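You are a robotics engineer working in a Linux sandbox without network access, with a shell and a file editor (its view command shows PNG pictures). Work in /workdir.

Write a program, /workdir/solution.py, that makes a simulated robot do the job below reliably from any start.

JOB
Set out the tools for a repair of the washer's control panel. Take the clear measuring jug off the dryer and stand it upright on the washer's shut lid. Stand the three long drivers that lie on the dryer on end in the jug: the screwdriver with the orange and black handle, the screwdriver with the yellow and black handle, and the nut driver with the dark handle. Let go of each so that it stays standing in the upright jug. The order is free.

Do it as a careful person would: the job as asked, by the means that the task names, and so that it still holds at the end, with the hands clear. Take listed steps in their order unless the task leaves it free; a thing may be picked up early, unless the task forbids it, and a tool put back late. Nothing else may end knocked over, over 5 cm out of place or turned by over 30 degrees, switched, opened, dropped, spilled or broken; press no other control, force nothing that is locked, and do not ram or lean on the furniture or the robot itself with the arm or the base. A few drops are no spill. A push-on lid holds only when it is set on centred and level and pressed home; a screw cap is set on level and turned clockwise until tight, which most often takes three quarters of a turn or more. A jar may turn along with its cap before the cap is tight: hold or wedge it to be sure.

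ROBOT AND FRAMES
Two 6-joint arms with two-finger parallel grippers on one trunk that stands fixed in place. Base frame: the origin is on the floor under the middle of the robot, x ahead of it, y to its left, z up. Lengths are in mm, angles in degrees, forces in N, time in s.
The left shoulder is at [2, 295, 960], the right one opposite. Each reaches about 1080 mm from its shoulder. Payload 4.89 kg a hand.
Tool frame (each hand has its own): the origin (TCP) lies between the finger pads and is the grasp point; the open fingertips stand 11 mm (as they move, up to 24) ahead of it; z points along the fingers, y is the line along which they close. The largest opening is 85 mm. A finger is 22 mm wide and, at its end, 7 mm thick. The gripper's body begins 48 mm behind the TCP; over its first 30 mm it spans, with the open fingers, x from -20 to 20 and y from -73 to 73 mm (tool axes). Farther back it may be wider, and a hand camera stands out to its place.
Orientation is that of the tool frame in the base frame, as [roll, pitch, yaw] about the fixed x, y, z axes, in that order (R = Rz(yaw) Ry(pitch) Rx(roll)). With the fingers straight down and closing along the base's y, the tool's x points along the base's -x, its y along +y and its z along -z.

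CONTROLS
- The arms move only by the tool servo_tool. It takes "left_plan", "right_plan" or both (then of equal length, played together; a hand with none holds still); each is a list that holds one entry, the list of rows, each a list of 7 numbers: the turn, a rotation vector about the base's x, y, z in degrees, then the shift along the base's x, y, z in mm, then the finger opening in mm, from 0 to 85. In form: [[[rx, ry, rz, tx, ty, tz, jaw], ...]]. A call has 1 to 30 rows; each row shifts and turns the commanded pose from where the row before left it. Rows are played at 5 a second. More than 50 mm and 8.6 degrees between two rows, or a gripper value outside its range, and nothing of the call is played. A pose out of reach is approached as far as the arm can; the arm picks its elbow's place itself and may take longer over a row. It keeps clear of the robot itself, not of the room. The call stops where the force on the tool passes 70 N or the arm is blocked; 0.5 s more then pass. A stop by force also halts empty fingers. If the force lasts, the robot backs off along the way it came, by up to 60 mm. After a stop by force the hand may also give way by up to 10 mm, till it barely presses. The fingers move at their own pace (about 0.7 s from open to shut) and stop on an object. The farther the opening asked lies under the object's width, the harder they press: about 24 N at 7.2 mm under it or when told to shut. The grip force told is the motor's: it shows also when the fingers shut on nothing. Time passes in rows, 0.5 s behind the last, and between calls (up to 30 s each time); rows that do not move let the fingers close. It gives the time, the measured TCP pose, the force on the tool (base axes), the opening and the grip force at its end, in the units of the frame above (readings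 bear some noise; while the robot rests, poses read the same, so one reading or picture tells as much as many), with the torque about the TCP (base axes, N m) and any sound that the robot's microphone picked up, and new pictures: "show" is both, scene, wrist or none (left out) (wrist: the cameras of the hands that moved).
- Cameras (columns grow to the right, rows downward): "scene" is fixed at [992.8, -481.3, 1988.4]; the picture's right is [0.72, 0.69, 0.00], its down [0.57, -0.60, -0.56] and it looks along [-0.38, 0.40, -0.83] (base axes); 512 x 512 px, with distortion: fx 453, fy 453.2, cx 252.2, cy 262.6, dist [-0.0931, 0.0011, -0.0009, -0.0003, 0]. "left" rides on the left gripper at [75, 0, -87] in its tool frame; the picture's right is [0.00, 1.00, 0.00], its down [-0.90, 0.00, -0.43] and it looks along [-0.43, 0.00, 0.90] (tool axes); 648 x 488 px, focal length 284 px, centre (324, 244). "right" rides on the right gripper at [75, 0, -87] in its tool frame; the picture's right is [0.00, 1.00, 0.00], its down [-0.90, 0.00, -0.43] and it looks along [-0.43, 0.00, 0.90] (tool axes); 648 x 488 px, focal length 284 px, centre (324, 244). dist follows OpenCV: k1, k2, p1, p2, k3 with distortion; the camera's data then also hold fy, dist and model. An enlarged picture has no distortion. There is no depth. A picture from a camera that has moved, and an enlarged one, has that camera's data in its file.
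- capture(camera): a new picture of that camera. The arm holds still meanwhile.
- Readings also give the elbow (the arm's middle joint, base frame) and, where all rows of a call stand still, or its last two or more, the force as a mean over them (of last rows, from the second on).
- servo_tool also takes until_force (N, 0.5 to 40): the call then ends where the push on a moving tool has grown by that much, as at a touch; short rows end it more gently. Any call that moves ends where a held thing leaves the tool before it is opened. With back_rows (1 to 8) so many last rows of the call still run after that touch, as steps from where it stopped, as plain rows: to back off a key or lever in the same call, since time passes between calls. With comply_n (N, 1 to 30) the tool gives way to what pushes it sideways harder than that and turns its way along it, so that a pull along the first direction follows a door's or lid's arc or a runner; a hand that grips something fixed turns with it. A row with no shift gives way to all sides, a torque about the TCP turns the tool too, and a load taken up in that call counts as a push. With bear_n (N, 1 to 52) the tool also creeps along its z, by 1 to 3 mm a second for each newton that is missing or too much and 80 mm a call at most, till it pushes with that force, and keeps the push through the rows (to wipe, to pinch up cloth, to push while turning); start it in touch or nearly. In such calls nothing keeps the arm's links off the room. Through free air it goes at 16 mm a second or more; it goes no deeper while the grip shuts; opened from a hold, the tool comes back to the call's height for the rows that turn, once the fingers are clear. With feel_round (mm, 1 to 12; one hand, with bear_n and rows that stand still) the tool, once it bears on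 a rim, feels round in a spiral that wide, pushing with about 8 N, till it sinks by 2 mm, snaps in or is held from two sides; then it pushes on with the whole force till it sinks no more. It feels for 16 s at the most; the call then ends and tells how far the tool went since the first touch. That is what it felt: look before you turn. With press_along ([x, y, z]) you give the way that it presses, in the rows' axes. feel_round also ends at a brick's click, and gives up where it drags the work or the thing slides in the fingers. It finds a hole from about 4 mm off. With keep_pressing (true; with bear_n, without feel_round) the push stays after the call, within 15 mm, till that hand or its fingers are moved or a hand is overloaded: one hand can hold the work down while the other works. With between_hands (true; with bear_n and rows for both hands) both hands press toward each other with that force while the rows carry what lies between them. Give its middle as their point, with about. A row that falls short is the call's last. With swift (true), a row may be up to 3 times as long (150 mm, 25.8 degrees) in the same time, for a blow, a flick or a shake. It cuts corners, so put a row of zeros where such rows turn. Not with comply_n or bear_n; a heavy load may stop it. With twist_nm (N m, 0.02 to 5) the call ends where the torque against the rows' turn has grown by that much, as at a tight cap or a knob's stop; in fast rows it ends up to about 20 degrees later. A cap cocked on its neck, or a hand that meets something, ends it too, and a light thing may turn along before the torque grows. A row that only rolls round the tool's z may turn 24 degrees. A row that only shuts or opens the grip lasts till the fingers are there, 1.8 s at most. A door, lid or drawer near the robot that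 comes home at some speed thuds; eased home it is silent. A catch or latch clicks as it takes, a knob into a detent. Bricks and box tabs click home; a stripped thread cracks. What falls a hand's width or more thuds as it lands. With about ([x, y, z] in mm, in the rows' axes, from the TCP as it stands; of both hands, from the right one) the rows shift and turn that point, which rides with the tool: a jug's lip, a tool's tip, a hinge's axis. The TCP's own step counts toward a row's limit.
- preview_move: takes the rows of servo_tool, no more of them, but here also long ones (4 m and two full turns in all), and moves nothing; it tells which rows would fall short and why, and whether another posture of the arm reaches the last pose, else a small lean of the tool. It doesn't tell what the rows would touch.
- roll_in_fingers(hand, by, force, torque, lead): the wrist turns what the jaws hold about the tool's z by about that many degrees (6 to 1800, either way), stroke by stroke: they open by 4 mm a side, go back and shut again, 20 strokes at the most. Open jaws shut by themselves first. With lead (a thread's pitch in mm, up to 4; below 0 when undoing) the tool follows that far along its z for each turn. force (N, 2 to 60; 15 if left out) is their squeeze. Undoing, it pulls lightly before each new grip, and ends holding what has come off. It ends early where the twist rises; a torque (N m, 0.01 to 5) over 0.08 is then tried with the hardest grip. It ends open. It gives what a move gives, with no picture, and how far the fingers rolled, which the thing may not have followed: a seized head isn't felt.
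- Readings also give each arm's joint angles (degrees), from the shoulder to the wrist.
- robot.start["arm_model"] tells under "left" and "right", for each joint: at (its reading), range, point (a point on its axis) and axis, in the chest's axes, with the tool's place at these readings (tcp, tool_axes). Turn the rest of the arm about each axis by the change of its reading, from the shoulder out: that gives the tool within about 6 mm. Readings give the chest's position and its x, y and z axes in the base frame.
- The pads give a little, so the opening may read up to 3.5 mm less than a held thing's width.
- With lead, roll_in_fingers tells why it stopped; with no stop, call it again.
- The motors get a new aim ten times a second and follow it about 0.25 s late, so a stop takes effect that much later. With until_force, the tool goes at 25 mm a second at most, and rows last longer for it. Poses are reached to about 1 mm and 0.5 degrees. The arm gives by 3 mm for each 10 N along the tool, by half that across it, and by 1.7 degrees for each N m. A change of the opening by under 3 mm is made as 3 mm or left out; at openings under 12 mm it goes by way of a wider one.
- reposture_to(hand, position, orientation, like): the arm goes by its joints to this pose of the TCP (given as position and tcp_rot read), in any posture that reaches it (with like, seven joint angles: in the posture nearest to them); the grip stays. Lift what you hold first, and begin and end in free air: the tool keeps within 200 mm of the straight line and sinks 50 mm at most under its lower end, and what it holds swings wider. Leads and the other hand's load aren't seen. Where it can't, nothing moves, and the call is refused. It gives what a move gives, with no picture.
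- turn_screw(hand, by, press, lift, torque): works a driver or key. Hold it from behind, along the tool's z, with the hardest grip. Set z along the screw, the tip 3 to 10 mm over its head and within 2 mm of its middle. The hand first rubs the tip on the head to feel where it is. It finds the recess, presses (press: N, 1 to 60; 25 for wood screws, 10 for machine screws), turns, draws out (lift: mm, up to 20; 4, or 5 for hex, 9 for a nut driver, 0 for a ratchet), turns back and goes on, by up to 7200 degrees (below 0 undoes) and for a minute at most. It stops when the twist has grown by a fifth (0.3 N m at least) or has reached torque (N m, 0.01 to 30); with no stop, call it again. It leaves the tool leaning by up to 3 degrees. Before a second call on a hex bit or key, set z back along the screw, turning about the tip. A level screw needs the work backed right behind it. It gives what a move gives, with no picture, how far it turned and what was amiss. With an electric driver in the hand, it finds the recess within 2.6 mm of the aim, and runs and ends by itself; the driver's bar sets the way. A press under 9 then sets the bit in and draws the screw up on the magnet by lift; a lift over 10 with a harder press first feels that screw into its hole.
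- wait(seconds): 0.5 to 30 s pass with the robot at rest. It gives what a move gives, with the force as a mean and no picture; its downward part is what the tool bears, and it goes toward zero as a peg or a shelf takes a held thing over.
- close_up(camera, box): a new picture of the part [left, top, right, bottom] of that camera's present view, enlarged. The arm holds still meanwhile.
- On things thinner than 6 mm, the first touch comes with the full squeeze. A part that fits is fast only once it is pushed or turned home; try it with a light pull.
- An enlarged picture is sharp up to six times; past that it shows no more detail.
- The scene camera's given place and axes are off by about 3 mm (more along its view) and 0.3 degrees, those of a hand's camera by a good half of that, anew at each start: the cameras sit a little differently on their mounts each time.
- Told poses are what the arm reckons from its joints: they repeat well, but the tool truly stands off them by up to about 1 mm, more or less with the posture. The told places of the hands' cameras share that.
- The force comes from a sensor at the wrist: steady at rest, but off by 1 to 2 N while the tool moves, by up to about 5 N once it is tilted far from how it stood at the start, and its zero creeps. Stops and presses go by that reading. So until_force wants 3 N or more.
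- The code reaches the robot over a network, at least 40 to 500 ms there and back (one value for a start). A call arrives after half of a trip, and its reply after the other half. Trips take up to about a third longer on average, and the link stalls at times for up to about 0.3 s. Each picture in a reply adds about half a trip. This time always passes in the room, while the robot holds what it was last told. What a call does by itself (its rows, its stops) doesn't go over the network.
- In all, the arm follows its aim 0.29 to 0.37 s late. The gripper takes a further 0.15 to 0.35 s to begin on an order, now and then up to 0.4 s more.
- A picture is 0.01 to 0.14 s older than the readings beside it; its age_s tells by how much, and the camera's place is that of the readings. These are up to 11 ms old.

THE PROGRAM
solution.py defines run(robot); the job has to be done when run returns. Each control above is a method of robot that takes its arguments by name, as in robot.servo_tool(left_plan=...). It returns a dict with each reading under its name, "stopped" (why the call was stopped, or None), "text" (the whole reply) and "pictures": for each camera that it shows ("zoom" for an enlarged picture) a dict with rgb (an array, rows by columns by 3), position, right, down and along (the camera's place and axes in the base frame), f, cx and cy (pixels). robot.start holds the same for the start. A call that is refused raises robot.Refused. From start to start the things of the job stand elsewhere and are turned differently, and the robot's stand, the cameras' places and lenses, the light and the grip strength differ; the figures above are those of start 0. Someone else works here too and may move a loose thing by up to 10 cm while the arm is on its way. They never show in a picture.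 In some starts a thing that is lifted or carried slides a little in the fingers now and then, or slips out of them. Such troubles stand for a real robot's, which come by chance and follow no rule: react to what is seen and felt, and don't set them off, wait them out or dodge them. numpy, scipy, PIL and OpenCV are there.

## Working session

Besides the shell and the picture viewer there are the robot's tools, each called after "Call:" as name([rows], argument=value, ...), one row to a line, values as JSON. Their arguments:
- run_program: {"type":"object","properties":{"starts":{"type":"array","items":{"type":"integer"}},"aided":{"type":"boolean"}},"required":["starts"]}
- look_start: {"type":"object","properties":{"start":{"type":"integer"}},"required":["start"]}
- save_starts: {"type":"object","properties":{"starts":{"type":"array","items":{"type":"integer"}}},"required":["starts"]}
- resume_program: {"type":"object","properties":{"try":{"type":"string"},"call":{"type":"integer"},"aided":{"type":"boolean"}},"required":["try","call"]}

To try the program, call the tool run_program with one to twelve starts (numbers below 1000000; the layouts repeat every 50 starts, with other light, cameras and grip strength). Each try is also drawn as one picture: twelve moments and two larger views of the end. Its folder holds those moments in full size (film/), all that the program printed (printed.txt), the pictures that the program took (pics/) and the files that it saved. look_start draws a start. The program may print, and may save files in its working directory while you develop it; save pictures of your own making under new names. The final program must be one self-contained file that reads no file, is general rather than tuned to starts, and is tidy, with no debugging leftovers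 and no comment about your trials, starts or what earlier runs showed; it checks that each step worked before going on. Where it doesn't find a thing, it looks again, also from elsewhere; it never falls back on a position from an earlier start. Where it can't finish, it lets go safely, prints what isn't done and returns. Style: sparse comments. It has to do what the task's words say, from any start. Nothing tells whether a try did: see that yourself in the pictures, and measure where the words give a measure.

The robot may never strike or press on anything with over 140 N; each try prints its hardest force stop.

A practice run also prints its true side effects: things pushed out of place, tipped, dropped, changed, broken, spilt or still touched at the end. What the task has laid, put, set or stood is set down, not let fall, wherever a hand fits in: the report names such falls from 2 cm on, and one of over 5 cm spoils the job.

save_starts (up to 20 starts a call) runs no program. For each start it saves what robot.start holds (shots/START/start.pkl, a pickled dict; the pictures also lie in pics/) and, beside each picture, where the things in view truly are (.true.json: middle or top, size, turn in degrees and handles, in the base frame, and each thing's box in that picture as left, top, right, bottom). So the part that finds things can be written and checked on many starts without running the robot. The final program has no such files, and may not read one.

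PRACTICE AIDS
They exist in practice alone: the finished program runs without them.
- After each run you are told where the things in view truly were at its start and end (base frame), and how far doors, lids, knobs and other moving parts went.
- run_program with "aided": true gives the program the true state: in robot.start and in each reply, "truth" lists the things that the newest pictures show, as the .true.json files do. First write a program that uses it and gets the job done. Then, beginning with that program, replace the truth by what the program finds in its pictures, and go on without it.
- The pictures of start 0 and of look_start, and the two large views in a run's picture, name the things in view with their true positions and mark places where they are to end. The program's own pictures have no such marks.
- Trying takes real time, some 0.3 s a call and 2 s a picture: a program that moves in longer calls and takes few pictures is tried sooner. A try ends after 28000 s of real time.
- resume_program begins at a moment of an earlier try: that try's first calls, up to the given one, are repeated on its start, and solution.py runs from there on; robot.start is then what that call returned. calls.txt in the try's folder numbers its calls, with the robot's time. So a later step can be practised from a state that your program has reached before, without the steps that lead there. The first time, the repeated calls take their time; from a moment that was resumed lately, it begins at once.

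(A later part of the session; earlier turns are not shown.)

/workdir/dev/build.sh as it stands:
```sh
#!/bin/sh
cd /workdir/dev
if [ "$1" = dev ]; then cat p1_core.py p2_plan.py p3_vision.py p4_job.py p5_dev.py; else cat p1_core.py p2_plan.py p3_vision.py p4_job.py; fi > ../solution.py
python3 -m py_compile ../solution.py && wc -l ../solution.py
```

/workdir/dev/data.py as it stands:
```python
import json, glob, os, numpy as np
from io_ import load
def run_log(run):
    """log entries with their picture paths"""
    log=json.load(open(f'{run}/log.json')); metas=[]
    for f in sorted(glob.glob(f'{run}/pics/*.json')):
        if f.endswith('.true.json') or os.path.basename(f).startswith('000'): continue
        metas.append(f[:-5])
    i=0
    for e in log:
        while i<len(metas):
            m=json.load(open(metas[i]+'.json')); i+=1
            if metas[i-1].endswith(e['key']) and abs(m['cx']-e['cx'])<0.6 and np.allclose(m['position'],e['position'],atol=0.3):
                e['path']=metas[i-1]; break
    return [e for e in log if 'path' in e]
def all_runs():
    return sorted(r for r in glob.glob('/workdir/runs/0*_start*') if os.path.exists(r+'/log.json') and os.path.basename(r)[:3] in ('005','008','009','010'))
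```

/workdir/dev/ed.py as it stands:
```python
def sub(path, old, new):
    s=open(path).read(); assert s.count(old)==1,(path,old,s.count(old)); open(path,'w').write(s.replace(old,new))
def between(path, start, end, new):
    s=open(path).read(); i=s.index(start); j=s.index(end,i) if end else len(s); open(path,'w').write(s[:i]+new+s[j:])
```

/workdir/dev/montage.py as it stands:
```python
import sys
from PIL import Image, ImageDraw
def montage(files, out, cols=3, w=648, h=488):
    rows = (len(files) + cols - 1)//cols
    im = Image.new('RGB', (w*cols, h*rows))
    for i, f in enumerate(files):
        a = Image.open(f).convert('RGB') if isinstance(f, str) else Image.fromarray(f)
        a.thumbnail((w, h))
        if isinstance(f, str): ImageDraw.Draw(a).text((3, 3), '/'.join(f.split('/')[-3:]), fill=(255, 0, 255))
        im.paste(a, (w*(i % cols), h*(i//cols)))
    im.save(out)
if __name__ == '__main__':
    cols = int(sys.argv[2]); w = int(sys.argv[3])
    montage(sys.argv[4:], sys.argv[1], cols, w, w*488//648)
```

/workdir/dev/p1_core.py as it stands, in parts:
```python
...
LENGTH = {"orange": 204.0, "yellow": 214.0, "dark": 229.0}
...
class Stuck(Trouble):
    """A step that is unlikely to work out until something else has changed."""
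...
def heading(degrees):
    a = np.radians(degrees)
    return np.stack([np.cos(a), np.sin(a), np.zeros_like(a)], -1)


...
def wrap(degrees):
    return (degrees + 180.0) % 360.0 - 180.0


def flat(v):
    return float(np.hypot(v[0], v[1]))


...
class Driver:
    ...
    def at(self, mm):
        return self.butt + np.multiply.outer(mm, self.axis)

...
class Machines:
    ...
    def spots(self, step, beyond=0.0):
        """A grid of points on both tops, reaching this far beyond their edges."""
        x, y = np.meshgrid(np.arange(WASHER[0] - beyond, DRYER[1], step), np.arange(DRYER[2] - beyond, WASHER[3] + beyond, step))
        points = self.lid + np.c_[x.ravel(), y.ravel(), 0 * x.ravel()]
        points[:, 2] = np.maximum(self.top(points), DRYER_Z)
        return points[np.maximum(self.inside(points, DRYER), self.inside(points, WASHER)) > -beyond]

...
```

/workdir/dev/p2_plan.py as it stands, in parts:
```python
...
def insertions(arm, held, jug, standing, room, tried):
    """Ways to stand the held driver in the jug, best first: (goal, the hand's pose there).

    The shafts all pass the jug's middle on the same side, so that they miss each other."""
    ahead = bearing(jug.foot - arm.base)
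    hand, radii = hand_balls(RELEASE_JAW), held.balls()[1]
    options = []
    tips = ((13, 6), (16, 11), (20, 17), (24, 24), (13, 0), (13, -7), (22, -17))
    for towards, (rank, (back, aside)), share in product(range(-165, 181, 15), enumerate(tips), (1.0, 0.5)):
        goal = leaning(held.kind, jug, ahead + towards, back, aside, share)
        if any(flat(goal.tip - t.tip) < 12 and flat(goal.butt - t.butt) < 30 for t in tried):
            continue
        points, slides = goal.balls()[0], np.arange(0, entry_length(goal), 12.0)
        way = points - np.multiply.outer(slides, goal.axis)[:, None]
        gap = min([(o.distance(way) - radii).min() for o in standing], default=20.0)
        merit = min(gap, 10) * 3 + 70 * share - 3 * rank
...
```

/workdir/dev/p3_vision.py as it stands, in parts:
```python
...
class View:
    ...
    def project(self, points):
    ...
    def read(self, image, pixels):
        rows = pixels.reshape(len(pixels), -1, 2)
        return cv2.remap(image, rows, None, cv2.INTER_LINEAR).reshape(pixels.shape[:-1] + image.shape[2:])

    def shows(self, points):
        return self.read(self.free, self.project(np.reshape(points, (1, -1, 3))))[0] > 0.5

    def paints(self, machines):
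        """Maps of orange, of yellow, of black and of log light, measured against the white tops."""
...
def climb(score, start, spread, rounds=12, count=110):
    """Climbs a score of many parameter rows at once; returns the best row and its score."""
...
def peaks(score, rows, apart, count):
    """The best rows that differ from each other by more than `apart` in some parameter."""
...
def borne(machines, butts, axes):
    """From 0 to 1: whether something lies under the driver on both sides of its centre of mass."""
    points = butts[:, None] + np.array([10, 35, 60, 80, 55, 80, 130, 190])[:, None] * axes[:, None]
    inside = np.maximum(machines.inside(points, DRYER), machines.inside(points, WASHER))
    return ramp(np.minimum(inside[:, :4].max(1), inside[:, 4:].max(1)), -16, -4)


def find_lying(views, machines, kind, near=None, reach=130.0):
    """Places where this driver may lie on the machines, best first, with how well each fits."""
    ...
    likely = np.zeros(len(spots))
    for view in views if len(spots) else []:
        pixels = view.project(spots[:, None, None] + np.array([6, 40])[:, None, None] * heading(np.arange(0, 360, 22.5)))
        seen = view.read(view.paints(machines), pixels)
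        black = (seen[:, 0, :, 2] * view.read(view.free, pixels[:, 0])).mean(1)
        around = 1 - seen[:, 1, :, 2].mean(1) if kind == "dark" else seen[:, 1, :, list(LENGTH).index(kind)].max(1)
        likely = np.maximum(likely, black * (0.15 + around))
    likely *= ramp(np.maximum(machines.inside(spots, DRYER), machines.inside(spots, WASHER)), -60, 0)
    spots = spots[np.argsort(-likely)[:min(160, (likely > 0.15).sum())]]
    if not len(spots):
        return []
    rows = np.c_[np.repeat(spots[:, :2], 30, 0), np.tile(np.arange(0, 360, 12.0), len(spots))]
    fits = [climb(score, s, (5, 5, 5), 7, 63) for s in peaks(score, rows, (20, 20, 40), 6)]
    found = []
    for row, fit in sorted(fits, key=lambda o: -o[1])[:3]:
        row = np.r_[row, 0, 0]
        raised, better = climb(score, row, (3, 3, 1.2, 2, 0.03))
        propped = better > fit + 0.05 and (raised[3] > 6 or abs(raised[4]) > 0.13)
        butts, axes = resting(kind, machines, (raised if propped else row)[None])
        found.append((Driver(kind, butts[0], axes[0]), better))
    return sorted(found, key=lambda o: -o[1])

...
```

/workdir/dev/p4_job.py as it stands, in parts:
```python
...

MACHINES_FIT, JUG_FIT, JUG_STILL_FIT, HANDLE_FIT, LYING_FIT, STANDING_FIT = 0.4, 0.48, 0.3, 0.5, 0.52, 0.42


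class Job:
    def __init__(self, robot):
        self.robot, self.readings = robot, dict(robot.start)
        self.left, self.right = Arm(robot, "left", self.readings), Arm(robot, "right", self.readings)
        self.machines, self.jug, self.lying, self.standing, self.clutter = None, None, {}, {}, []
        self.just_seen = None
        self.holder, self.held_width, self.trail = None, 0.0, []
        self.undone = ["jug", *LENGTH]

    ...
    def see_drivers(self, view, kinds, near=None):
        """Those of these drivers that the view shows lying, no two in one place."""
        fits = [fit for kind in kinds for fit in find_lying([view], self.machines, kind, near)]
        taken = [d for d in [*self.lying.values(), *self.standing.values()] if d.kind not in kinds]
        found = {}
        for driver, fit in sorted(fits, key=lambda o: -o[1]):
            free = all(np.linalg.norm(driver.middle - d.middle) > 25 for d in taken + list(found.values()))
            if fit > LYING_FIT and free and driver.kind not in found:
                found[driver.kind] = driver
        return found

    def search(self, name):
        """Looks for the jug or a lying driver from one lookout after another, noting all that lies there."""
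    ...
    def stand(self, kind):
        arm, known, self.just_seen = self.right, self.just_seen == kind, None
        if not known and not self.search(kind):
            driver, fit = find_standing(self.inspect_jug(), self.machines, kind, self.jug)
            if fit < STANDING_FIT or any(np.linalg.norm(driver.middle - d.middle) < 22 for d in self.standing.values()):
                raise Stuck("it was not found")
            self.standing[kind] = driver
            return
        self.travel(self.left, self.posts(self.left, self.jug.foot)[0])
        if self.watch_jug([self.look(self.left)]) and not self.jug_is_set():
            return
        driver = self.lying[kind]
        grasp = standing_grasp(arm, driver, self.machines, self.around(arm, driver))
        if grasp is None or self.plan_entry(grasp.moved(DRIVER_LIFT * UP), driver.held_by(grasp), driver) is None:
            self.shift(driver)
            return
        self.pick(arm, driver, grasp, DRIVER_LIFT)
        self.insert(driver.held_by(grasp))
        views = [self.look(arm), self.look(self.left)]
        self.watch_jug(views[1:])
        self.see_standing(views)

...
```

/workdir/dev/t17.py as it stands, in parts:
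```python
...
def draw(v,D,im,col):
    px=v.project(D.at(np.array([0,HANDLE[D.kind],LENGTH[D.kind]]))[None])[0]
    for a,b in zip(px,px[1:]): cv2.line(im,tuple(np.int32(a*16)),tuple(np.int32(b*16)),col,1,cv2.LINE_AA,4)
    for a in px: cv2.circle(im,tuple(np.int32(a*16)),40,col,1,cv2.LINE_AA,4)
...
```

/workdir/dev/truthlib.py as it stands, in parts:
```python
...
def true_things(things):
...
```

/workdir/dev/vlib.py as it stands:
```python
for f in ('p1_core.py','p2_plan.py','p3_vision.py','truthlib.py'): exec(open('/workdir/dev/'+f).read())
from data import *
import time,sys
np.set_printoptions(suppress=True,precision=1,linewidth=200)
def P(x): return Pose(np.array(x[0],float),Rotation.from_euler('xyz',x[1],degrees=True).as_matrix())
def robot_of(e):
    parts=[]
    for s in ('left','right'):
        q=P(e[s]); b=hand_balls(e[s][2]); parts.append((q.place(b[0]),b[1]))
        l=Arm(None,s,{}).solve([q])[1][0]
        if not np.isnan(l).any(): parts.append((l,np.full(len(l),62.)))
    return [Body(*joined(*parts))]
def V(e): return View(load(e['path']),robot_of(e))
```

```bash
cd /workdir/dev && cat > t22.py <<'E'
from vlib import *
# every lying driver that a search/sight view shows: was it found, and how does the fit at the true place compare
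runs=sorted(r for r in glob.glob('/workdir/runs/0*_start*') if os.path.exists(r+'/log.json') and int(os.path.basename(r)[:3])>=int(sys.argv[1]))
S={}
for run in runs:
    for i,e in enumerate(run_log(run)):
        if e['tag']!='search' or not e.get('truth'): continue
        T=true_things(e['truth']); v=V(e); M=Machines(np.array(e['lid']))
        for k in LENGTH:
            D=T.get(k); vis=D is not None and abs(D.axis[2])<0.3 and v.shows(D.at(np.linspace(0,LENGTH[k],8))).mean()>0.8
            t=time.time(); r=find_lying([v],M,k); t=time.time()-t
            good=[f for F,f in r if D is not None and np.linalg.norm(F.middle-D.middle)<14 and abs(wrap(F.yaw-D.yaw))<10]
            bad=[(f,F) for F,f in r if D is None or np.linalg.norm(F.middle-D.middle)>25]
            S.setdefault(k,[]).append((vis,max(good,default=0),max([b[0] for b in bad],default=0),t))
            if vis and max(good,default=0)<0.58:
                n=find_lying([v],M,k,D.middle,30)
                print(run[-11:],i,k,'MISS %.2f'%max(good,default=0),'near %.2f'%(n[0][1] if n else 0),D.middle-M.lid,'%.0f'%D.yaw,flush=True)
            if bad and bad[0][0]>0.47: print(run[-11:],i,k,'FALSE %.2f'%bad[0][0],bad[0][1].middle-M.lid,'%.0f'%bad[0][1].yaw,'true %.2f'%max(good,default=0),flush=True)
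for k,v in S.items():
    a=np.array(v,float); print(k,len(a),'true',np.percentile(a[a[:,0]>0,1],[0,5,25,50])*100,'false',np.percentile(a[:,2],[50,95,100])*100,'t',a[:,3].mean())
E
time python3 t22.py 9
```

```text
009_start17 2 dark FALSE 0.48 [  33.4 -447.    -5. ] -50 true 0.92
009_start17 7 dark FALSE 0.47 [  33.5 -448.7   -5. ] -50 true 0.90
/009_start6 2 dark FALSE 0.47 [   8.4 -397.7   -5. ] -3 true 0.72
/009_start6 7 dark FALSE 0.54 [ 170.1 -396.8   -5. ] 169 true 0.72
/009_start6 14 dark FALSE 0.52 [ 176.9 -395.4   -5. ] 169 true 0.71
/009_start6 18 dark FALSE 0.56 [ 121.  -395.8   -5. ] 169 true 0.71
/009_start6 27 dark FALSE 0.50 [ 176.  -396.9   -5. ] 169 true 0.73
/009_start6 40 dark FALSE 0.52 [ 144.9 -396.    -5. ] 169 true 0.71
010_start69 5 dark MISS 0.57 near 0.58 [ -94.1 -896.    -5.4] 152
010_start71 2 orange FALSE 0.48 [ -85.6 -679.1   -5. ] 117 true 0.49
010_start71 3 dark FALSE 0.48 [-167.9 -340.1   -5. ] -11 true 0.00
010_start71 8 orange FALSE 0.49 [ -85.  -679.4   -5. ] 117 true 0.52
010_start71 8 dark FALSE 0.48 [ -73.4 -699.2   -5. ] 119 true 0.82
010_start71 20 orange FALSE 0.48 [ -84.5 -679.8   -5. ] 118 true 0.00
010_start71 20 dark FALSE 0.49 [ -73.6 -699.3   -5. ] 119 true 0.79
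010_start71 29 dark FALSE 0.50 [-216.5 -862.8   -5. ] -9 true 0.82
010_start74 2 orange MISS 0.52 near 0.52 [ 222.5 -509.2   -5.4] -151
010_start74 7 orange MISS 0.52 near 0.52 [ 222.5 -509.2   -5.4] -151
010_start74 7 dark FALSE 0.49 [ 100.7 -395.8   -5. ] 11 true 0.73
010_start74 12 orange MISS 0.53 near 0.53 [ 222.5 -509.2   -5.4] -151
010_start74 25 dark FALSE 0.53 [ 112.9 -394.1   -5. ] 10 true 0.68
010_start76 3 dark FALSE 0.53 [-198.  -343.6   -5. ] -11 true 0.00
010_start77 2 dark MISS 0.00 near 0.88 [-191.3 -601.7   -5.4] -90
010_start77 2 dark FALSE 0.55 [ 195.9 -394.5   -5. ] 169 true 0.00
010_start77 7 dark MISS 0.00 near 0.88 [-191.3 -601.7   -5.4] -90
010_start77 7 dark FALSE 0.52 [  29.9 -394.9   -5. ] 11 true 0.00
010_start77 16 dark MISS 0.00 near 0.89 [-191.3 -601.7   -5.4] -90
010_start77 16 dark FALSE 0.50 [ 192.7 -396.7   -5. ] 168 true 0.00
010_start77 25 dark MISS 0.00 near 0.91 [-191.3 -601.7   -5.4] -90
010_start77 27 dark FALSE 0.54 [ 271.8 -395.5   -5. ] -174 true 0.00
010_start77 30 dark FALSE 0.47 [ 207.5 -394.7   -5. ] -175 true 0.89
010_start78 2 dark FALSE 0.49 [ -57.  -766.1   -5. ] 120 true 0.75
010_start78 9 dark FALSE 0.48 [ -57.2 -765.    -5. ] 120 true 0.73
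orange 79 true [51.7 52.6 71.3 76.2] false [33.2 45.6 48.6] t 0.2774307516556752
yellow 79 true [63.8 65.3 75.4 77.9] false [24.3 44.4 46. ] t 0.27357716500004636
dark 79 true [ 0.  20.1 72.  82.5] false [ 0.  53.2 56. ] t 0.27114481262013884
real	1m8.236s
user	1m8.801s
sys	0m0.733s
```

```bash
cd /workdir/dev && cat > t23.py <<'E'
from vlib import *
from montage import montage
ims=[]
for run,i in (('010_start71',2),('010_start74',2),('010_start70',2),('010_start69',5)):
    e=run_log('/workdir/runs/'+run)[i]; T=true_things(e['truth']); v=V(e); M=Machines(np.array(e['lid']))
    k='dark' if run.endswith('69') else 'orange'
    c=np.int32(v.project(T[k].at(90)[None,None])[0,0]); 
    x0,y0=max(c[0]-80,0),max(c[1]-60,0)
    crop=lambda a: cv2.resize(np.uint8(np.clip(a[y0:y0+120,x0:x0+160],0,255)),None,fx=4,fy=4,interpolation=cv2.INTER_NEAREST)
    ims+=[crop(v.rgb),crop(v.paints(M)[...,:3]*255)]
montage(ims,'/tmp/m.png',4,480,360)
E
python3 t23.py
```

```text
(no output)
```

View /tmp/m.png

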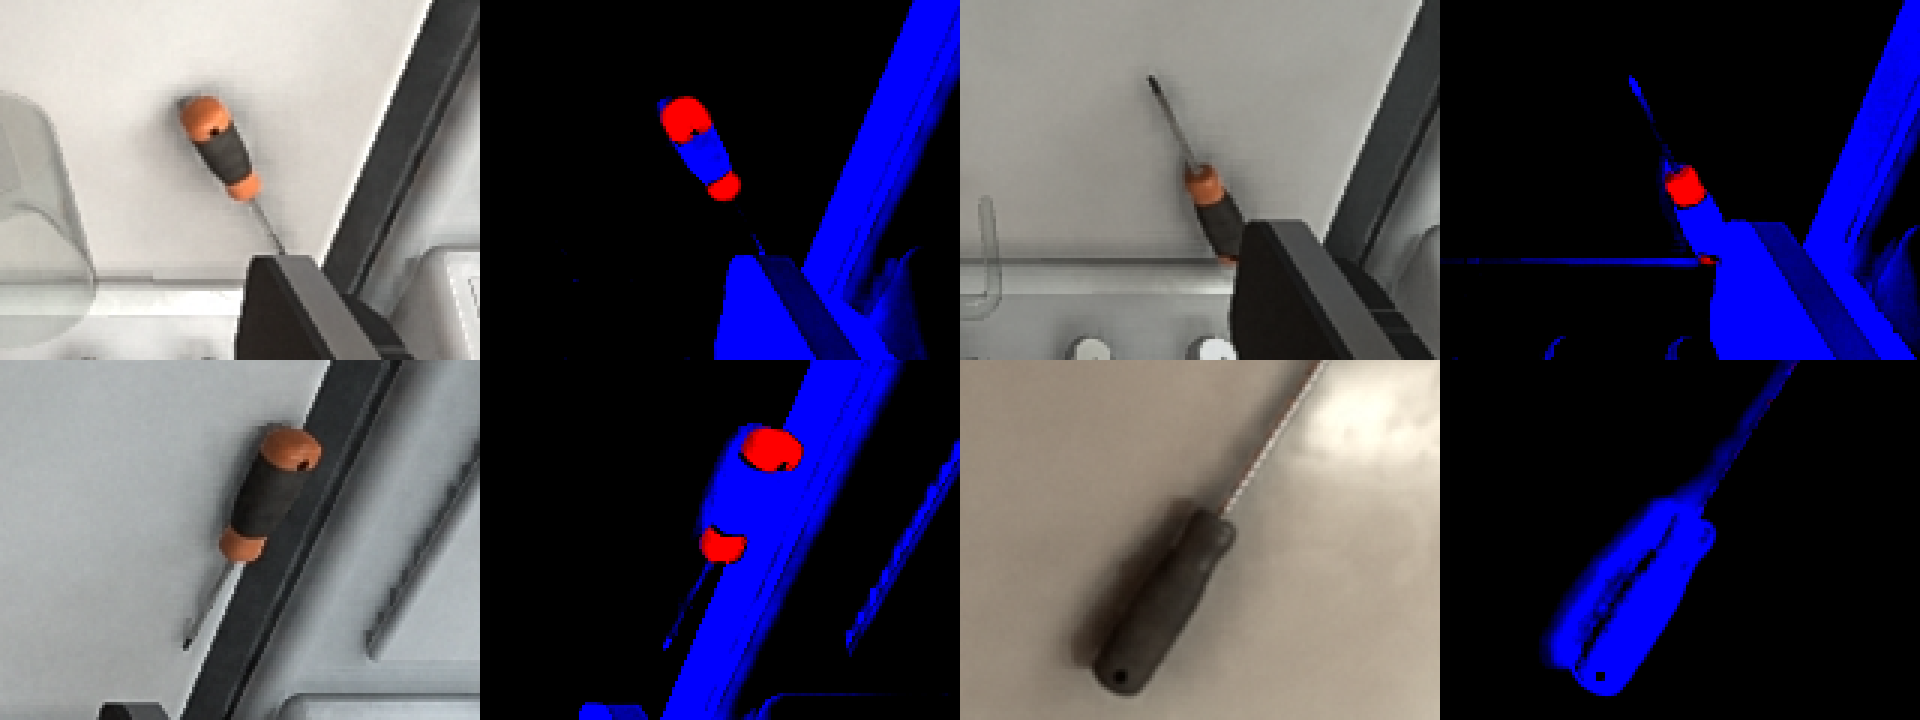

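```bash
cd /workdir/dev && python3 - <<'E'
from ed import *
sub('p3_vision.py',"inside[:, 4:].max(1)), -16, -4)","inside[:, 4:].max(1)), -8, 3)")
sub('p3_vision.py',"""    spots = spots[np.argsort(-likely)[:min(160, (likely > 0.15).sum())]]
    if not len(spots):
        return []
    rows = np.c_[np.repeat(spots[:, :2], 30, 0), np.tile(np.arange(0, 360, 12.0), len(spots))]
    fits = [climb(score, s, (5, 5, 5), 7, 63) for s in peaks(score, rows, (20, 20, 40), 6)]
""","""    spots = spots[np.argsort(-likely)[:min(320, (likely > 0.15).sum())]]
    if not len(spots):
        return []
    rows = np.c_[np.repeat(spots[:, :2], 40, 0), np.tile(np.arange(0, 360, 9.0), len(spots))]
    fits = [climb(score, s, (5, 5, 4), 7, 63) for s in peaks(score, rows, (25, 25, 40), 10)]
""")
E
(time python3 t22.py 9 > /tmp/t22.txt) 2>&1 | grep real & python3 t15.py > /tmp/t15.txt 2>&1; wait; cat /tmp/t22.txt /tmp/t15.txt
```

```text
real	1m36.842s
009_start17 2 dark FALSE 0.48 [  33.5 -447.2   -5. ] -50 true 0.92
010_start69 5 dark MISS 0.57 near 0.57 [ -94.1 -896.    -5.4] 152
010_start69 23 dark FALSE 0.50 [-161.3 -416.5   -5. ] -102 true 0.73
010_start71 2 orange FALSE 0.48 [ -87.3 -675.6   -5. ] 117 true 0.49
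010_start71 8 orange FALSE 0.49 [ -84.9 -679.2   -5. ] 118 true 0.52
010_start71 20 orange FALSE 0.48 [ -84.9 -679.8   -5. ] 117 true 0.00
010_start72 3 dark FALSE 0.50 [ 102.4 -687.3   -5. ] 17 true 0.00
010_start74 2 orange MISS 0.52 near 0.52 [ 222.5 -509.2   -5.4] -151
010_start74 7 orange MISS 0.52 near 0.52 [ 222.5 -509.2   -5.4] -151
010_start74 12 orange MISS 0.53 near 0.53 [ 222.5 -509.2   -5.4] -151
010_start75 5 dark FALSE 0.52 [  50.7 -412.2   -5. ] -110 true 0.86
010_start75 10 dark FALSE 0.52 [  49.6 -414.7   -5. ] -109 true 0.86
010_start75 19 dark FALSE 0.51 [  46.1 -414.7   -5. ] -109 true 0.86
010_start77 2 yellow FALSE 0.48 [-193.5 -591.3   -5. ] -90 true 0.79
010_start77 7 yellow FALSE 0.47 [-194.2 -591.3   -5. ] -90 true 0.79
010_start77 16 yellow FALSE 0.48 [-194.9 -590.8   -5. ] -90 true 0.78
010_start77 25 yellow FALSE 0.48 [-194.4 -591.    -5. ] -90 true 0.00
010_start77 27 dark FALSE 0.49 [ 267.3 -399.8    1.3] -174 true 0.00
010_start77 30 yellow FALSE 0.48 [-194.4 -590.1   -5. ] -90 true 0.00
orange 79 true [51.7 52.6 71.3 76.2] false [41.8 45.9 48.6] t 0.36655786067624635
yellow 79 true [63.8 65.2 75.5 77.8] false [38.1 47.5 48.4] t 0.35863363591930536
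dark 79 true [57.5 70.1 72.7 85. ] false [ 0.  49.6 51.8] t 0.46850366532048093
('at', 'dark') 11 ok 10 mean [-0.3 -0.2  0.4 -0.8  0.6] sd [1.3 1.4 0.  0.8 0.3] max [3.1 2.2 0.4 2.1 0.7] fit 0.62 0.77 t 0.37 absent max 0.00
     bad: t11 v1.0 d16 y-1 f0.58
('at', 'orange') 21 ok 21 mean [ 0.6 -0.3  0.4 -0.3 -0.1] sd [1.5 0.8 0.  0.6 0. ] max [2.9 2.1 0.4 1.8 0.1] fit 0.61 0.90 t 0.33 absent max 0.00
('at', 'yellow') 15 ok 15 mean [-0.7 -0.3  0.4 -0.2 -0.1] sd [1.6 0.9 0.  0.8 0. ] max [4.4 1.7 0.4 1.7 0.1] fit 0.62 0.92 t 0.32 absent max 0.00
('back', 'dark') 18 ok 2 mean [2.2 0.7 0.4 0.2 0.7] sd [1.  0.7 0.  1.2 0. ] max [3.2 1.5 0.4 1.4 0.7] fit 0.43 0.58 t 0.47 absent max 0.47
     bad: rt1 v0.8 d510 y-125 f0.48 | rt2 v0.7 d7 y-180 f0.32 | t10 v0.7 d124 y-126 f0.42 | t17 v0.0 d374 y64 f0.46 | rt7 v0.0 d236 y-176 f0.47
('back', 'orange') 18 ok 16 mean [-0.2 -0.6  0.4 -0.5 -0.1] sd [2.4 1.7 0.  0.7 0. ] max [4.7 3.6 0.4 1.4 0.1] fit 0.69 0.81 t 0.34 absent max 0.13
     bad: t13 v0.8 d7 y-172 f0.36
('back', 'yellow') 18 ok 6 mean [-2.8  0.2  0.4  0.1 -0.1] sd [2.8 2.4 0.  1.  0. ] max [8.8 5.  0.4 2.1 0.1] fit 0.49 0.79 t 0.32 absent max 0.44
('overview', 'dark') 52 ok 43 mean [ 0.1 -1.   0.4 -0.1  0.7] sd [1.9 1.6 0.  0.9 0.2] max [7.6 4.5 0.4 2.3 0.7] fit 0.61 0.82 t 0.46 absent max 0.30
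('overview', 'orange') 52 ok 26 mean [-0.6 -0.7  0.4 -0.3 -0.1] sd [2.5 2.1 0.  1.  0. ] max [5.5 4.  0.4 2.4 0.1] fit 0.59 0.76 t 0.36 absent max 0.47
     bad: t10 v-1.0 d469 y-147 f0.47 | t16 v-1.0 d479 y172 f0.46
('overview', 'yellow') 52 ok 43 mean [-1.6 -0.3  0.4 -0.6 -0.1] sd [2.7 1.8 0.  0.9 0. ] max [7.6 5.3 0.4 1.9 0.1] fit 0.56 0.76 t 0.36 absent max 0.20
('pre', 'dark') 20 ok 19 mean [-1.8 -0.1  0.4 -0.2  0.8] sd [2.6 2.3 0.  1.3 0.4] max [9.2 6.4 0.4 3.5 2.5] fit 0.62 0.79 t 0.34 absent max 0.00
     bad: rt6 v1.0 d16 y1 f0.78
('pre', 'orange') 36 ok 36 mean [ 1.3 -0.6  0.4  0.  -0.1] sd [1.4 1.  0.  0.4 0. ] max [5.4 3.3 0.4 1.  0.1] fit 0.75 0.89 t 0.28 absent max 0.00
('pre', 'yellow') 27 ok 27 mean [ 0.2 -0.2  0.4  0.  -0.3] sd [1.6 1.4 0.3 0.7 1.2] max [4.1 3.7 1.8 2.4 6.3] fit 0.46 0.82 t 0.29 absent max 0.00
```

```bash
cd /workdir/dev && cat > t24.py <<'E'
from vlib import *
import re
from montage import montage
from t17 import draw
runs=sorted(r for r in glob.glob('/workdir/runs/0*_start*') if os.path.exists(r+'/log.json') and int(os.path.basename(r)[:3])>=int(sys.argv[1]))
S={}; ims=[]
for run in runs:
    notes=open(run+'/notes.txt').read().split('\n'); cur=None; which={}
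    for l in notes:
        m=re.search(r'pick\[\w+, <(\w+)',l)
        if m: cur=m.group(1)
        m=re.search(r'view(\d+) \w+ sight',l)
        if m: which[int(m.group(1))]=cur
    for i,e in enumerate(run_log(run)):
        k=which.get(i)
        if k not in LENGTH or not e.get('truth'): continue
        T=true_things(e['truth']); v=V(e); M=Machines(np.array(e['lid'])); D=T.get(k)
        if D is None or v.shows(D.at(np.linspace(0,100,8))).mean()<0.5: continue
        r=find_lying([v],M,k,D.middle+[5,5,0])
        F,f=r[0] if r else (D,0); d=F.middle-D.middle
        S.setdefault(k,[]).append((f,d@heading(D.yaw),d@heading(D.yaw+90),d[2],wrap(F.yaw-D.yaw)))
        if f<0.62 or flat(d)>8:
            print(run[-11:],i,k,'%.2f'%f,np.array(S[k][-1][1:])); im=np.uint8(v.rgb).copy(); draw(v,F,im,(0,255,0)); ims.append(im)
for k,v in S.items():
    a=np.array(v); print(k,len(a),'fit',np.percentile(a[:,0],[0,5,25,50])*100,'mean',a[:,1:].mean(0),'sd',a[:,1:].std(0),'max',abs(a[:,1:]).max(0))
if ims: montage(ims[:12],'/tmp/m.png',4,480,361)
E
python3 t24.py 9
```

```text
/009_start6 30 yellow 0.58 [-0.3 -1.3  0.4  0. ]
010_start68 34 dark 0.84 [-13.1  -1.    0.4   0.4]
010_start69 14 orange 0.59 [-2.4 -0.3  0.4 -0.5]
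010_start74 14 orange 0.59 [-1.9 -0.3  0.4  1.4]
010_start74 15 orange 0.46 [ 3.2 -0.2  0.4 -0.8]
010_start74 16 orange 0.60 [-2.2 -1.   0.4  0.8]
010_start76 23 yellow 0.52 [ 1.2 -0.3  0.4 -1.4]
010_start76 24 yellow 0.61 [-0.3 -0.2  0.4 -1.6]
010_start76 31 yellow 0.58 [ 1.6  0.8 -0.8 -4.5]
010_start78 30 dark 0.54 [ 0.3  1.3  0.4 -0.3]
010_start79 10 orange 0.57 [0.6 0.9 0.4 0.2]
orange 51 fit [46.2 58.8 80.6 88.4] mean [ 1.1 -0.7  0.3 -0.3] sd [2.2 1.  0.2 1.1] max [6.5 3.4 0.8 4.4]
yellow 50 fit [52.2 59.3 71.7 83.4] mean [-0.2 -1.   0.3 -0.7] sd [2.1 1.  0.3 1.3] max [6.8 3.2 0.8 5.3]
dark 35 fit [54.4 64.5 71.6 83.4] mean [ 0.1 -0.8  0.4 -0.4] sd [3.5 1.1 0.  0.9] max [13.1  2.9  0.4  2.3]
```

View /tmp/m.png

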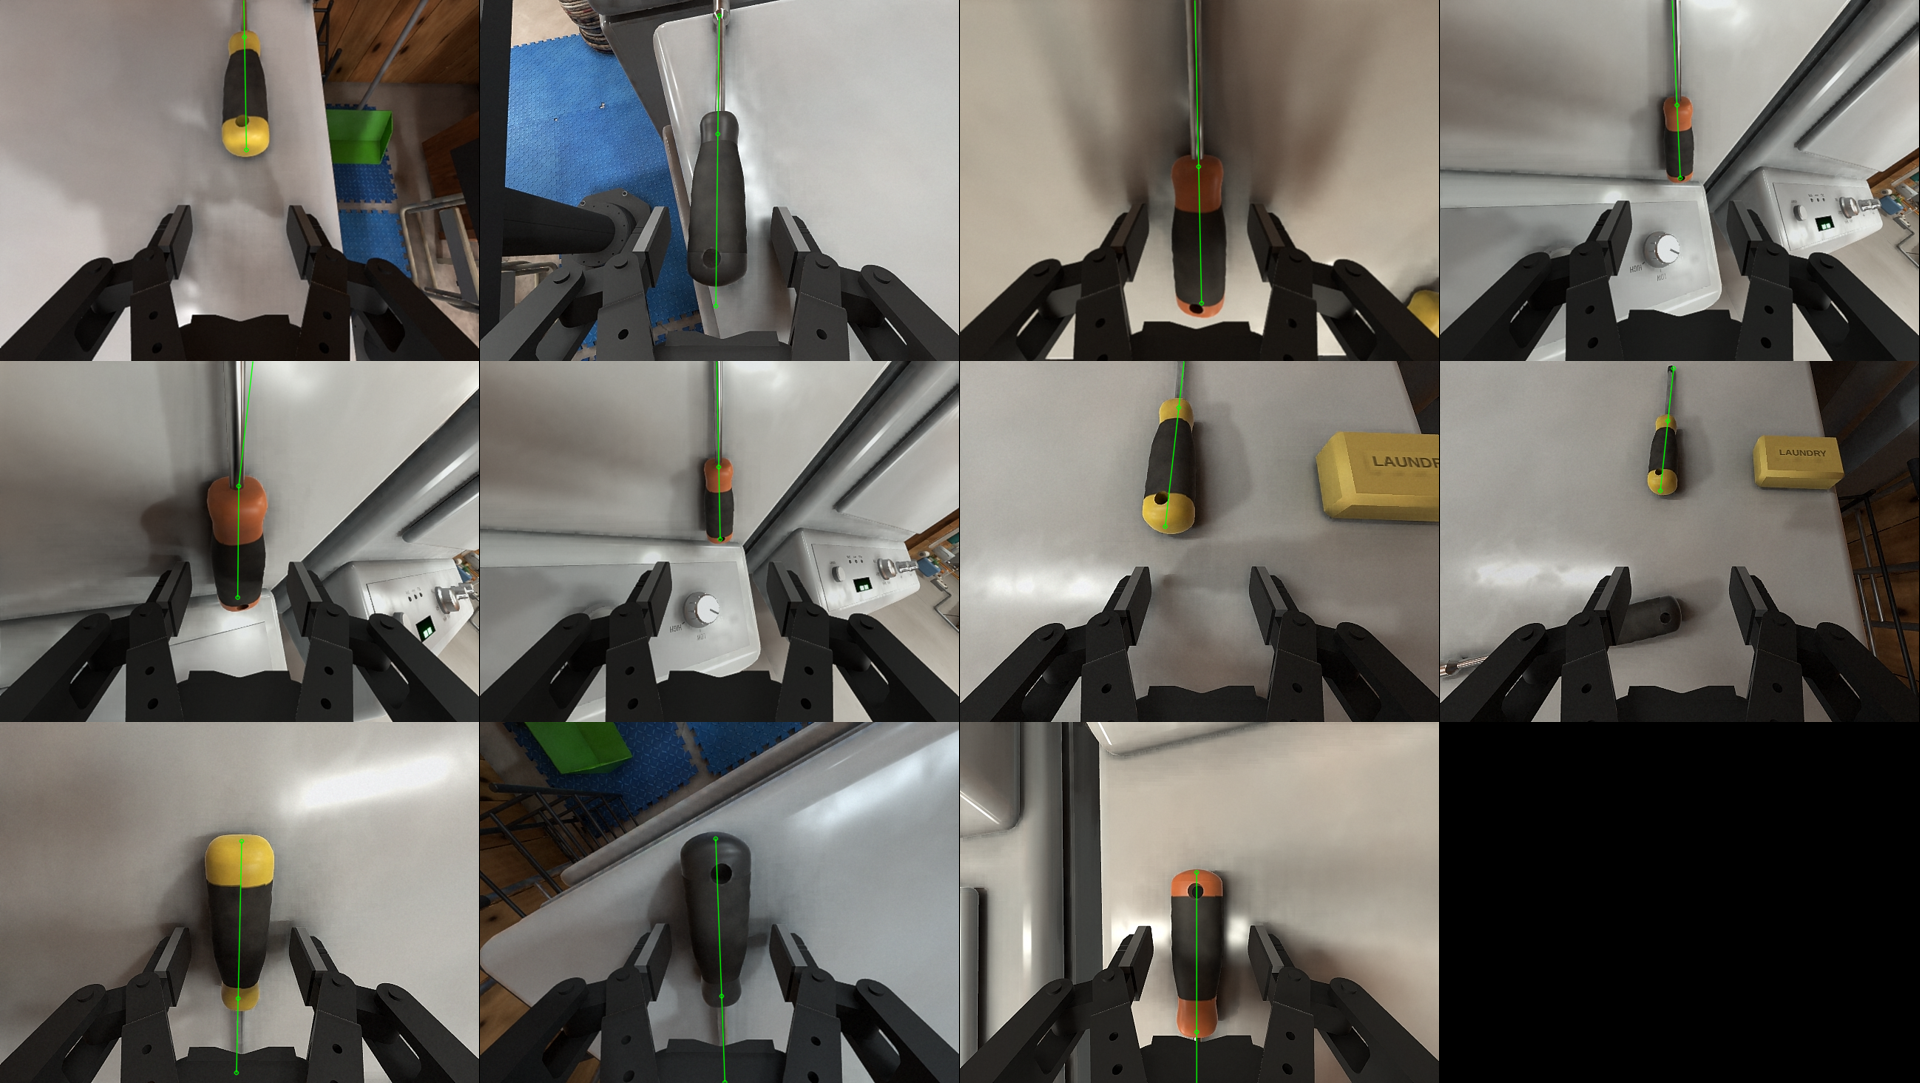

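```bash
cd /workdir/runs/010_start68 && ls . film && python3 -c "
from PIL import Image
a=Image.open('/workdir/runs/010_start72/film.png').crop((250,660,540,820)).resize((1450,800),Image.LANCZOS); a.save('/tmp/m.png')"
```

```text
.:
calls.txt
film
film.png
log.json
notes.txt
pics
printed.txt
solution.py

film:
00_0s.png
01_20s.png
02_42s.png
03_59s.png
04_81s.png
05_98s.png
06_127s.png
07_154s.png
08_181s.png
09_214s.png
10_256s.png
11_291s.png
```

View /tmp/m.png

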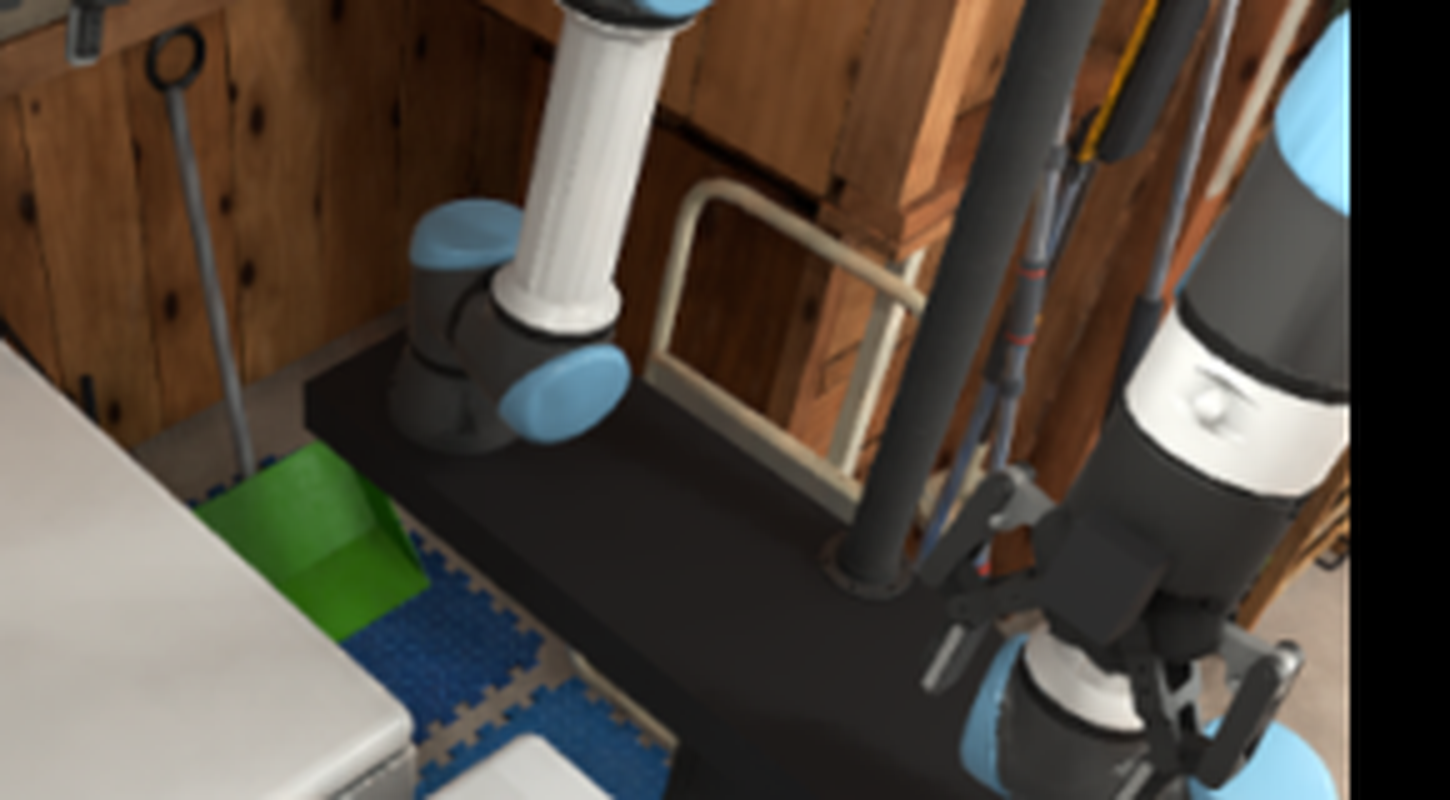

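```bash
cd /workdir/dev && python3 - <<'E'
from ed import *
sub('p2_plan.py',"tips = ((13, 6), (16, 11), (20, 17), (24, 24), (13, 0), (13, -7), (22, -17))","tips = ((5, 4), (6, 9), (8, 14), (13, 18), (22, 24), (13, 0), (13, -7), (22, -17))")
sub('p4_job.py',"""MACHINES_FIT, JUG_FIT, JUG_STILL_FIT, HANDLE_FIT, LYING_FIT, STANDING_FIT = 0.4, 0.48, 0.3, 0.5, 0.52, 0.42
""","""# The least fits that count as seen; less will do for a thing that shows just where it is expected.
MACHINES_FIT, JUG_FIT, HANDLE_FIT, LYING_FIT, STANDING_FIT = 0.4, 0.48, 0.5, 0.52, 0.42
JUG_STILL_FIT, LYING_STILL_FIT = 0.3, 0.4
""")
sub('p4_job.py',"""            if fit > LYING_FIT and free and driver.kind not in found:
""","""            stayed = near is not None and flat(driver.middle - near) < 10
            least = LYING_STILL_FIT if stayed else LYING_FIT - 0.05 * self.missed[driver.kind]
            if fit > least and free and driver.kind not in found:
""")
sub('p4_job.py',"""        self.just_seen = None
""","""        self.just_seen, self.missed = None, Counter()
""")
sub('p4_job.py',"""                raise Stuck("it was not found")
""","""                self.missed[kind] += 1
                raise Stuck("it was not found")
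""")
E
./build.sh dev && time python3 t2.py | tail -32 | cut -c1-220
```

```text
1540 ../solution.py
0 0.2s n40 hi9 pitch 25 off 72 spin -14| lw14 up28 a60 s4 l16 c10/99 | shift17 lw12 up21 a-75 s18 l18 c16/9 | lw24 up23 a-165 s18 l18 c33/11 | 1.4s
1 0.2s n27 hi9 pitch 25 off 87 spin -16| lw55 up28 a90 s4 l16 c10/99 | lw16 up21 a-105 s14 l17 c19/10 | lw25 up27 a135 s24 l21 c22/15 | 0.9s
2 0.2s n23 hi0 pitch 16 off -84 spin 1| shift35 lw11 up34 a60 s4 l16 c10/99 | lw36 up20 a-75 s18 l18 c16/9 | lw20 up22 a-165 s18 l18 c34/11 | 1.1s
3 0.2s n20 hi0 pitch 16 off -86 spin -27| shift19 lw16 up34 a60 s4 l16 c10/99 | lw34 up19 a-75 s18 l18 c15/9 | lw31 up23 a-165 s18 l18 c35/11 | 1.1s
4 0.2s n28 hi8 pitch 16 off -84 spin -13| shift12 lw11 up34 a60 s4 l16 c10/99 | lw41 up20 a-75 s18 l18 c16/9 | lw40 up22 a-165 s18 l18 c35/11 | 1.1s
5 0.2s n30 hi2 pitch 16 off 86 spin 16| lw35 up25 a60 s4 l16 c8/99 | lw13 up21 a-75 s18 l18 c16/9 | lw20 up25 a-165 s18 l18 c35/11 | 0.8s
6 0.2s n20 hi0 pitch 16 off -84 spin 62| shift23 lw14 up34 a60 s4 l16 c10/99 | lw30 up20 a-75 s18 l18 c16/9 | lw26 up23 a-165 s18 l18 c33/11 | 1.1s
7 0.2s n30 hi0 pitch 16 off 86 spin 24| lw32 up29 a60 s4 l16 c10/99 | shift12 lw10 up23 a-75 s18 l18 c16/9 | lw19 up25 a-165 s18 l18 c35/11 | 1.1s
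8 0.2s n23 hi0 pitch 16 off -101 spin 32| shift18 lw14 up36 a60 s4 l16 c10/99 | lw15 up20 a-75 s18 l18 c16/9 | lw25 up24 a-165 s18 l18 c35/11 | 1.0s
9 0.2s n22 hi0 pitch 25 off 83 spin 81| shift17 lw15 up34 a60 s4 l16 c10/99 | shift25 lw10 up24 a-75 s18 l18 c16/9 | lw14 up25 a-165 s18 l18 c35/11 | 1.3s
10 0.2s n25 hi0 pitch 25 off -98 spin -20| lw11 up34 a60 s4 l16 c10/99 | lw10 up21 a-75 s18 l18 c16/9 | lw22 up22 a-165 s18 l18 c34/11 | 0.8s
11 0.2s n33 hi0 pitch 16 off 86 spin -9| lw35 up26 a60 s4 l16 c10/99 | lw20 up21 a-75 s18 l18 c16/9 | lw16 up25 a-165 s18 l18 c35/11 | 0.8s
12 0.2s n33 hi0 pitch 16 off 84 spin 49| shift10 lw12 up34 a60 s4 l16 c10/99 | lw15 up21 a-75 s18 l18 c16/9 | lw26 up22 a-165 s18 l18 c35/11 | 1.2s
13 0.2s n29 hi0 pitch 25 off -98 spin -12| shift17 lw12 up27 a90 s4 l16 c10/99 | lw39 up20 a-105 s14 l17 c19/10 | lw41 up27 a135 s24 l21 c22/15 | 1.3s
14 0.2s n30 hi0 pitch 33 off -88 spin 68| lw15 up27 a-105 s4 l16 c10/99 | lw48 up26 a90 s18 l18 c18/12 | lw23 up29 a135 s24 l21 c24/4 | 1.3s
15 0.2s n24 hi0 pitch 25 off 87 spin 4| shift34 lw11 up34 a60 s4 l16 c10/99 | lw35 up20 a-75 s18 l18 c16/9 | lw30 up22 a-165 s18 l18 c35/11 | 1.1s
16 0.2s n28 hi0 pitch 16 off -99 spin -4| lw38 up29 a60 s4 l16 c10/99 | lw11 up20 a-75 s18 l18 c16/9 | lw23 up25 a-165 s18 l18 c35/11 | 0.8s
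17 0.2s n39 hi0 pitch 25 off 98 spin 115| lw61 up27 a-60 s4 l16 c9/99 | lw19 up39 a60 s18 l18 c19/14 | lw35 up39 a135 s18 l18 c30/9 | 5.1s
18 0.2s n28 hi0 pitch 25 off -83 spin -11| shift31 lw14 up27 a60 s4 l16 c10/99 | shift36 lw11 up25 a-75 s18 l18 c16/9 | lw14 up24 a-165 s18 l18 c35/11 | 1.8s
19 0.2s n30 hi0 pitch 33 off -88 spin 100| shift27 lw14 up22 a-105 s4 l16 c10/99 | shift25 lw10 up27 a90 s18 l18 c18/12 | lw21 up29 a135 s24 l21 c24/4 | 1.6s
20 0.2s n35 hi6 pitch 16 off -84 spin -19| lw50 up27 a60 s4 l16 c10/99 | lw25 up20 a-75 s18 l18 c16/9 | lw27 up22 a-165 s18 l18 c35/11 | 0.9s
21 0.2s n33 hi0 pitch 16 off -86 spin 24| lw13 up35 a60 s4 l16 c10/99 | lw14 up21 a-75 s18 l18 c16/9 | lw22 up27 a-165 s18 l18 c35/11 | 0.8s
22 0.2s n24 hi0 pitch 16 off 86 spin 17| lw16 up34 a60 s4 l16 c10/99 | lw19 up25 a-75 s18 l18 c16/9 | lw16 up27 a-165 s18 l18 c35/11 | 1.2s
23 0.2s n28 hi0 pitch 16 off 84 spin 20| lw35 up27 a60 s4 l16 c8/99 | shift16 lw12 up21 a-75 s18 l18 c16/9 | lw31 up22 a-165 s18 l18 c35/11 | 1.0s
24 0.2s n36 hi0 pitch 16 off 86 spin 2| shift22 lw13 up34 a60 s4 l16 c10/99 | shift9 lw17 up21 a-75 s18 l18 c16/9 | lw36 up22 a-165 s18 l18 c35/11 | 1.3s
25 0.2s n20 hi0 pitch 16 off -86 spin 77| lw51 up26 a60 s4 l16 c10/99 | shift26 lw10 up24 a-75 s18 l18 c16/9 | lw12 up24 a-165 s18 l18 c35/11 | 1.1s
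26 0.2s n26 hi0 pitch 25 off 87 spin -23| shift13 lw10 up31 a60 s4 l16 c10/99 | lw21 up25 a-75 s18 l18 c16/9 | lw20 up23 a-165 s18 l18 c35/11 | 1.2s
27 0.2s n25 hi0 pitch 16 off 84 spin 63| lw35 up25 a60 s4 l16 c9/99 | lw14 up20 a-75 s18 l18 c16/9 | lw31 up22 a-165 s18 l18 c35/11 | 0.7s
28 0.2s n27 hi0 pitch 16 off 86 spin -7| lw37 up26 a60 s4 l16 c10/99 | lw16 up21 a-75 s18 l18 c16/9 | lw24 up27 a-165 s18 l18 c35/11 | 1.0s
29 0.2s n28 hi0 pitch 16 off -84 spin -40| shift17 lw17 up29 a60 s4 l16 c10/99 | lw33 up21 a-75 s18 l18 c16/9 | lw32 up24 a-165 s18 l18 c35/11 | 1.4s
real	0m37.741s
user	0m37.876s
sys	0m0.052s
```

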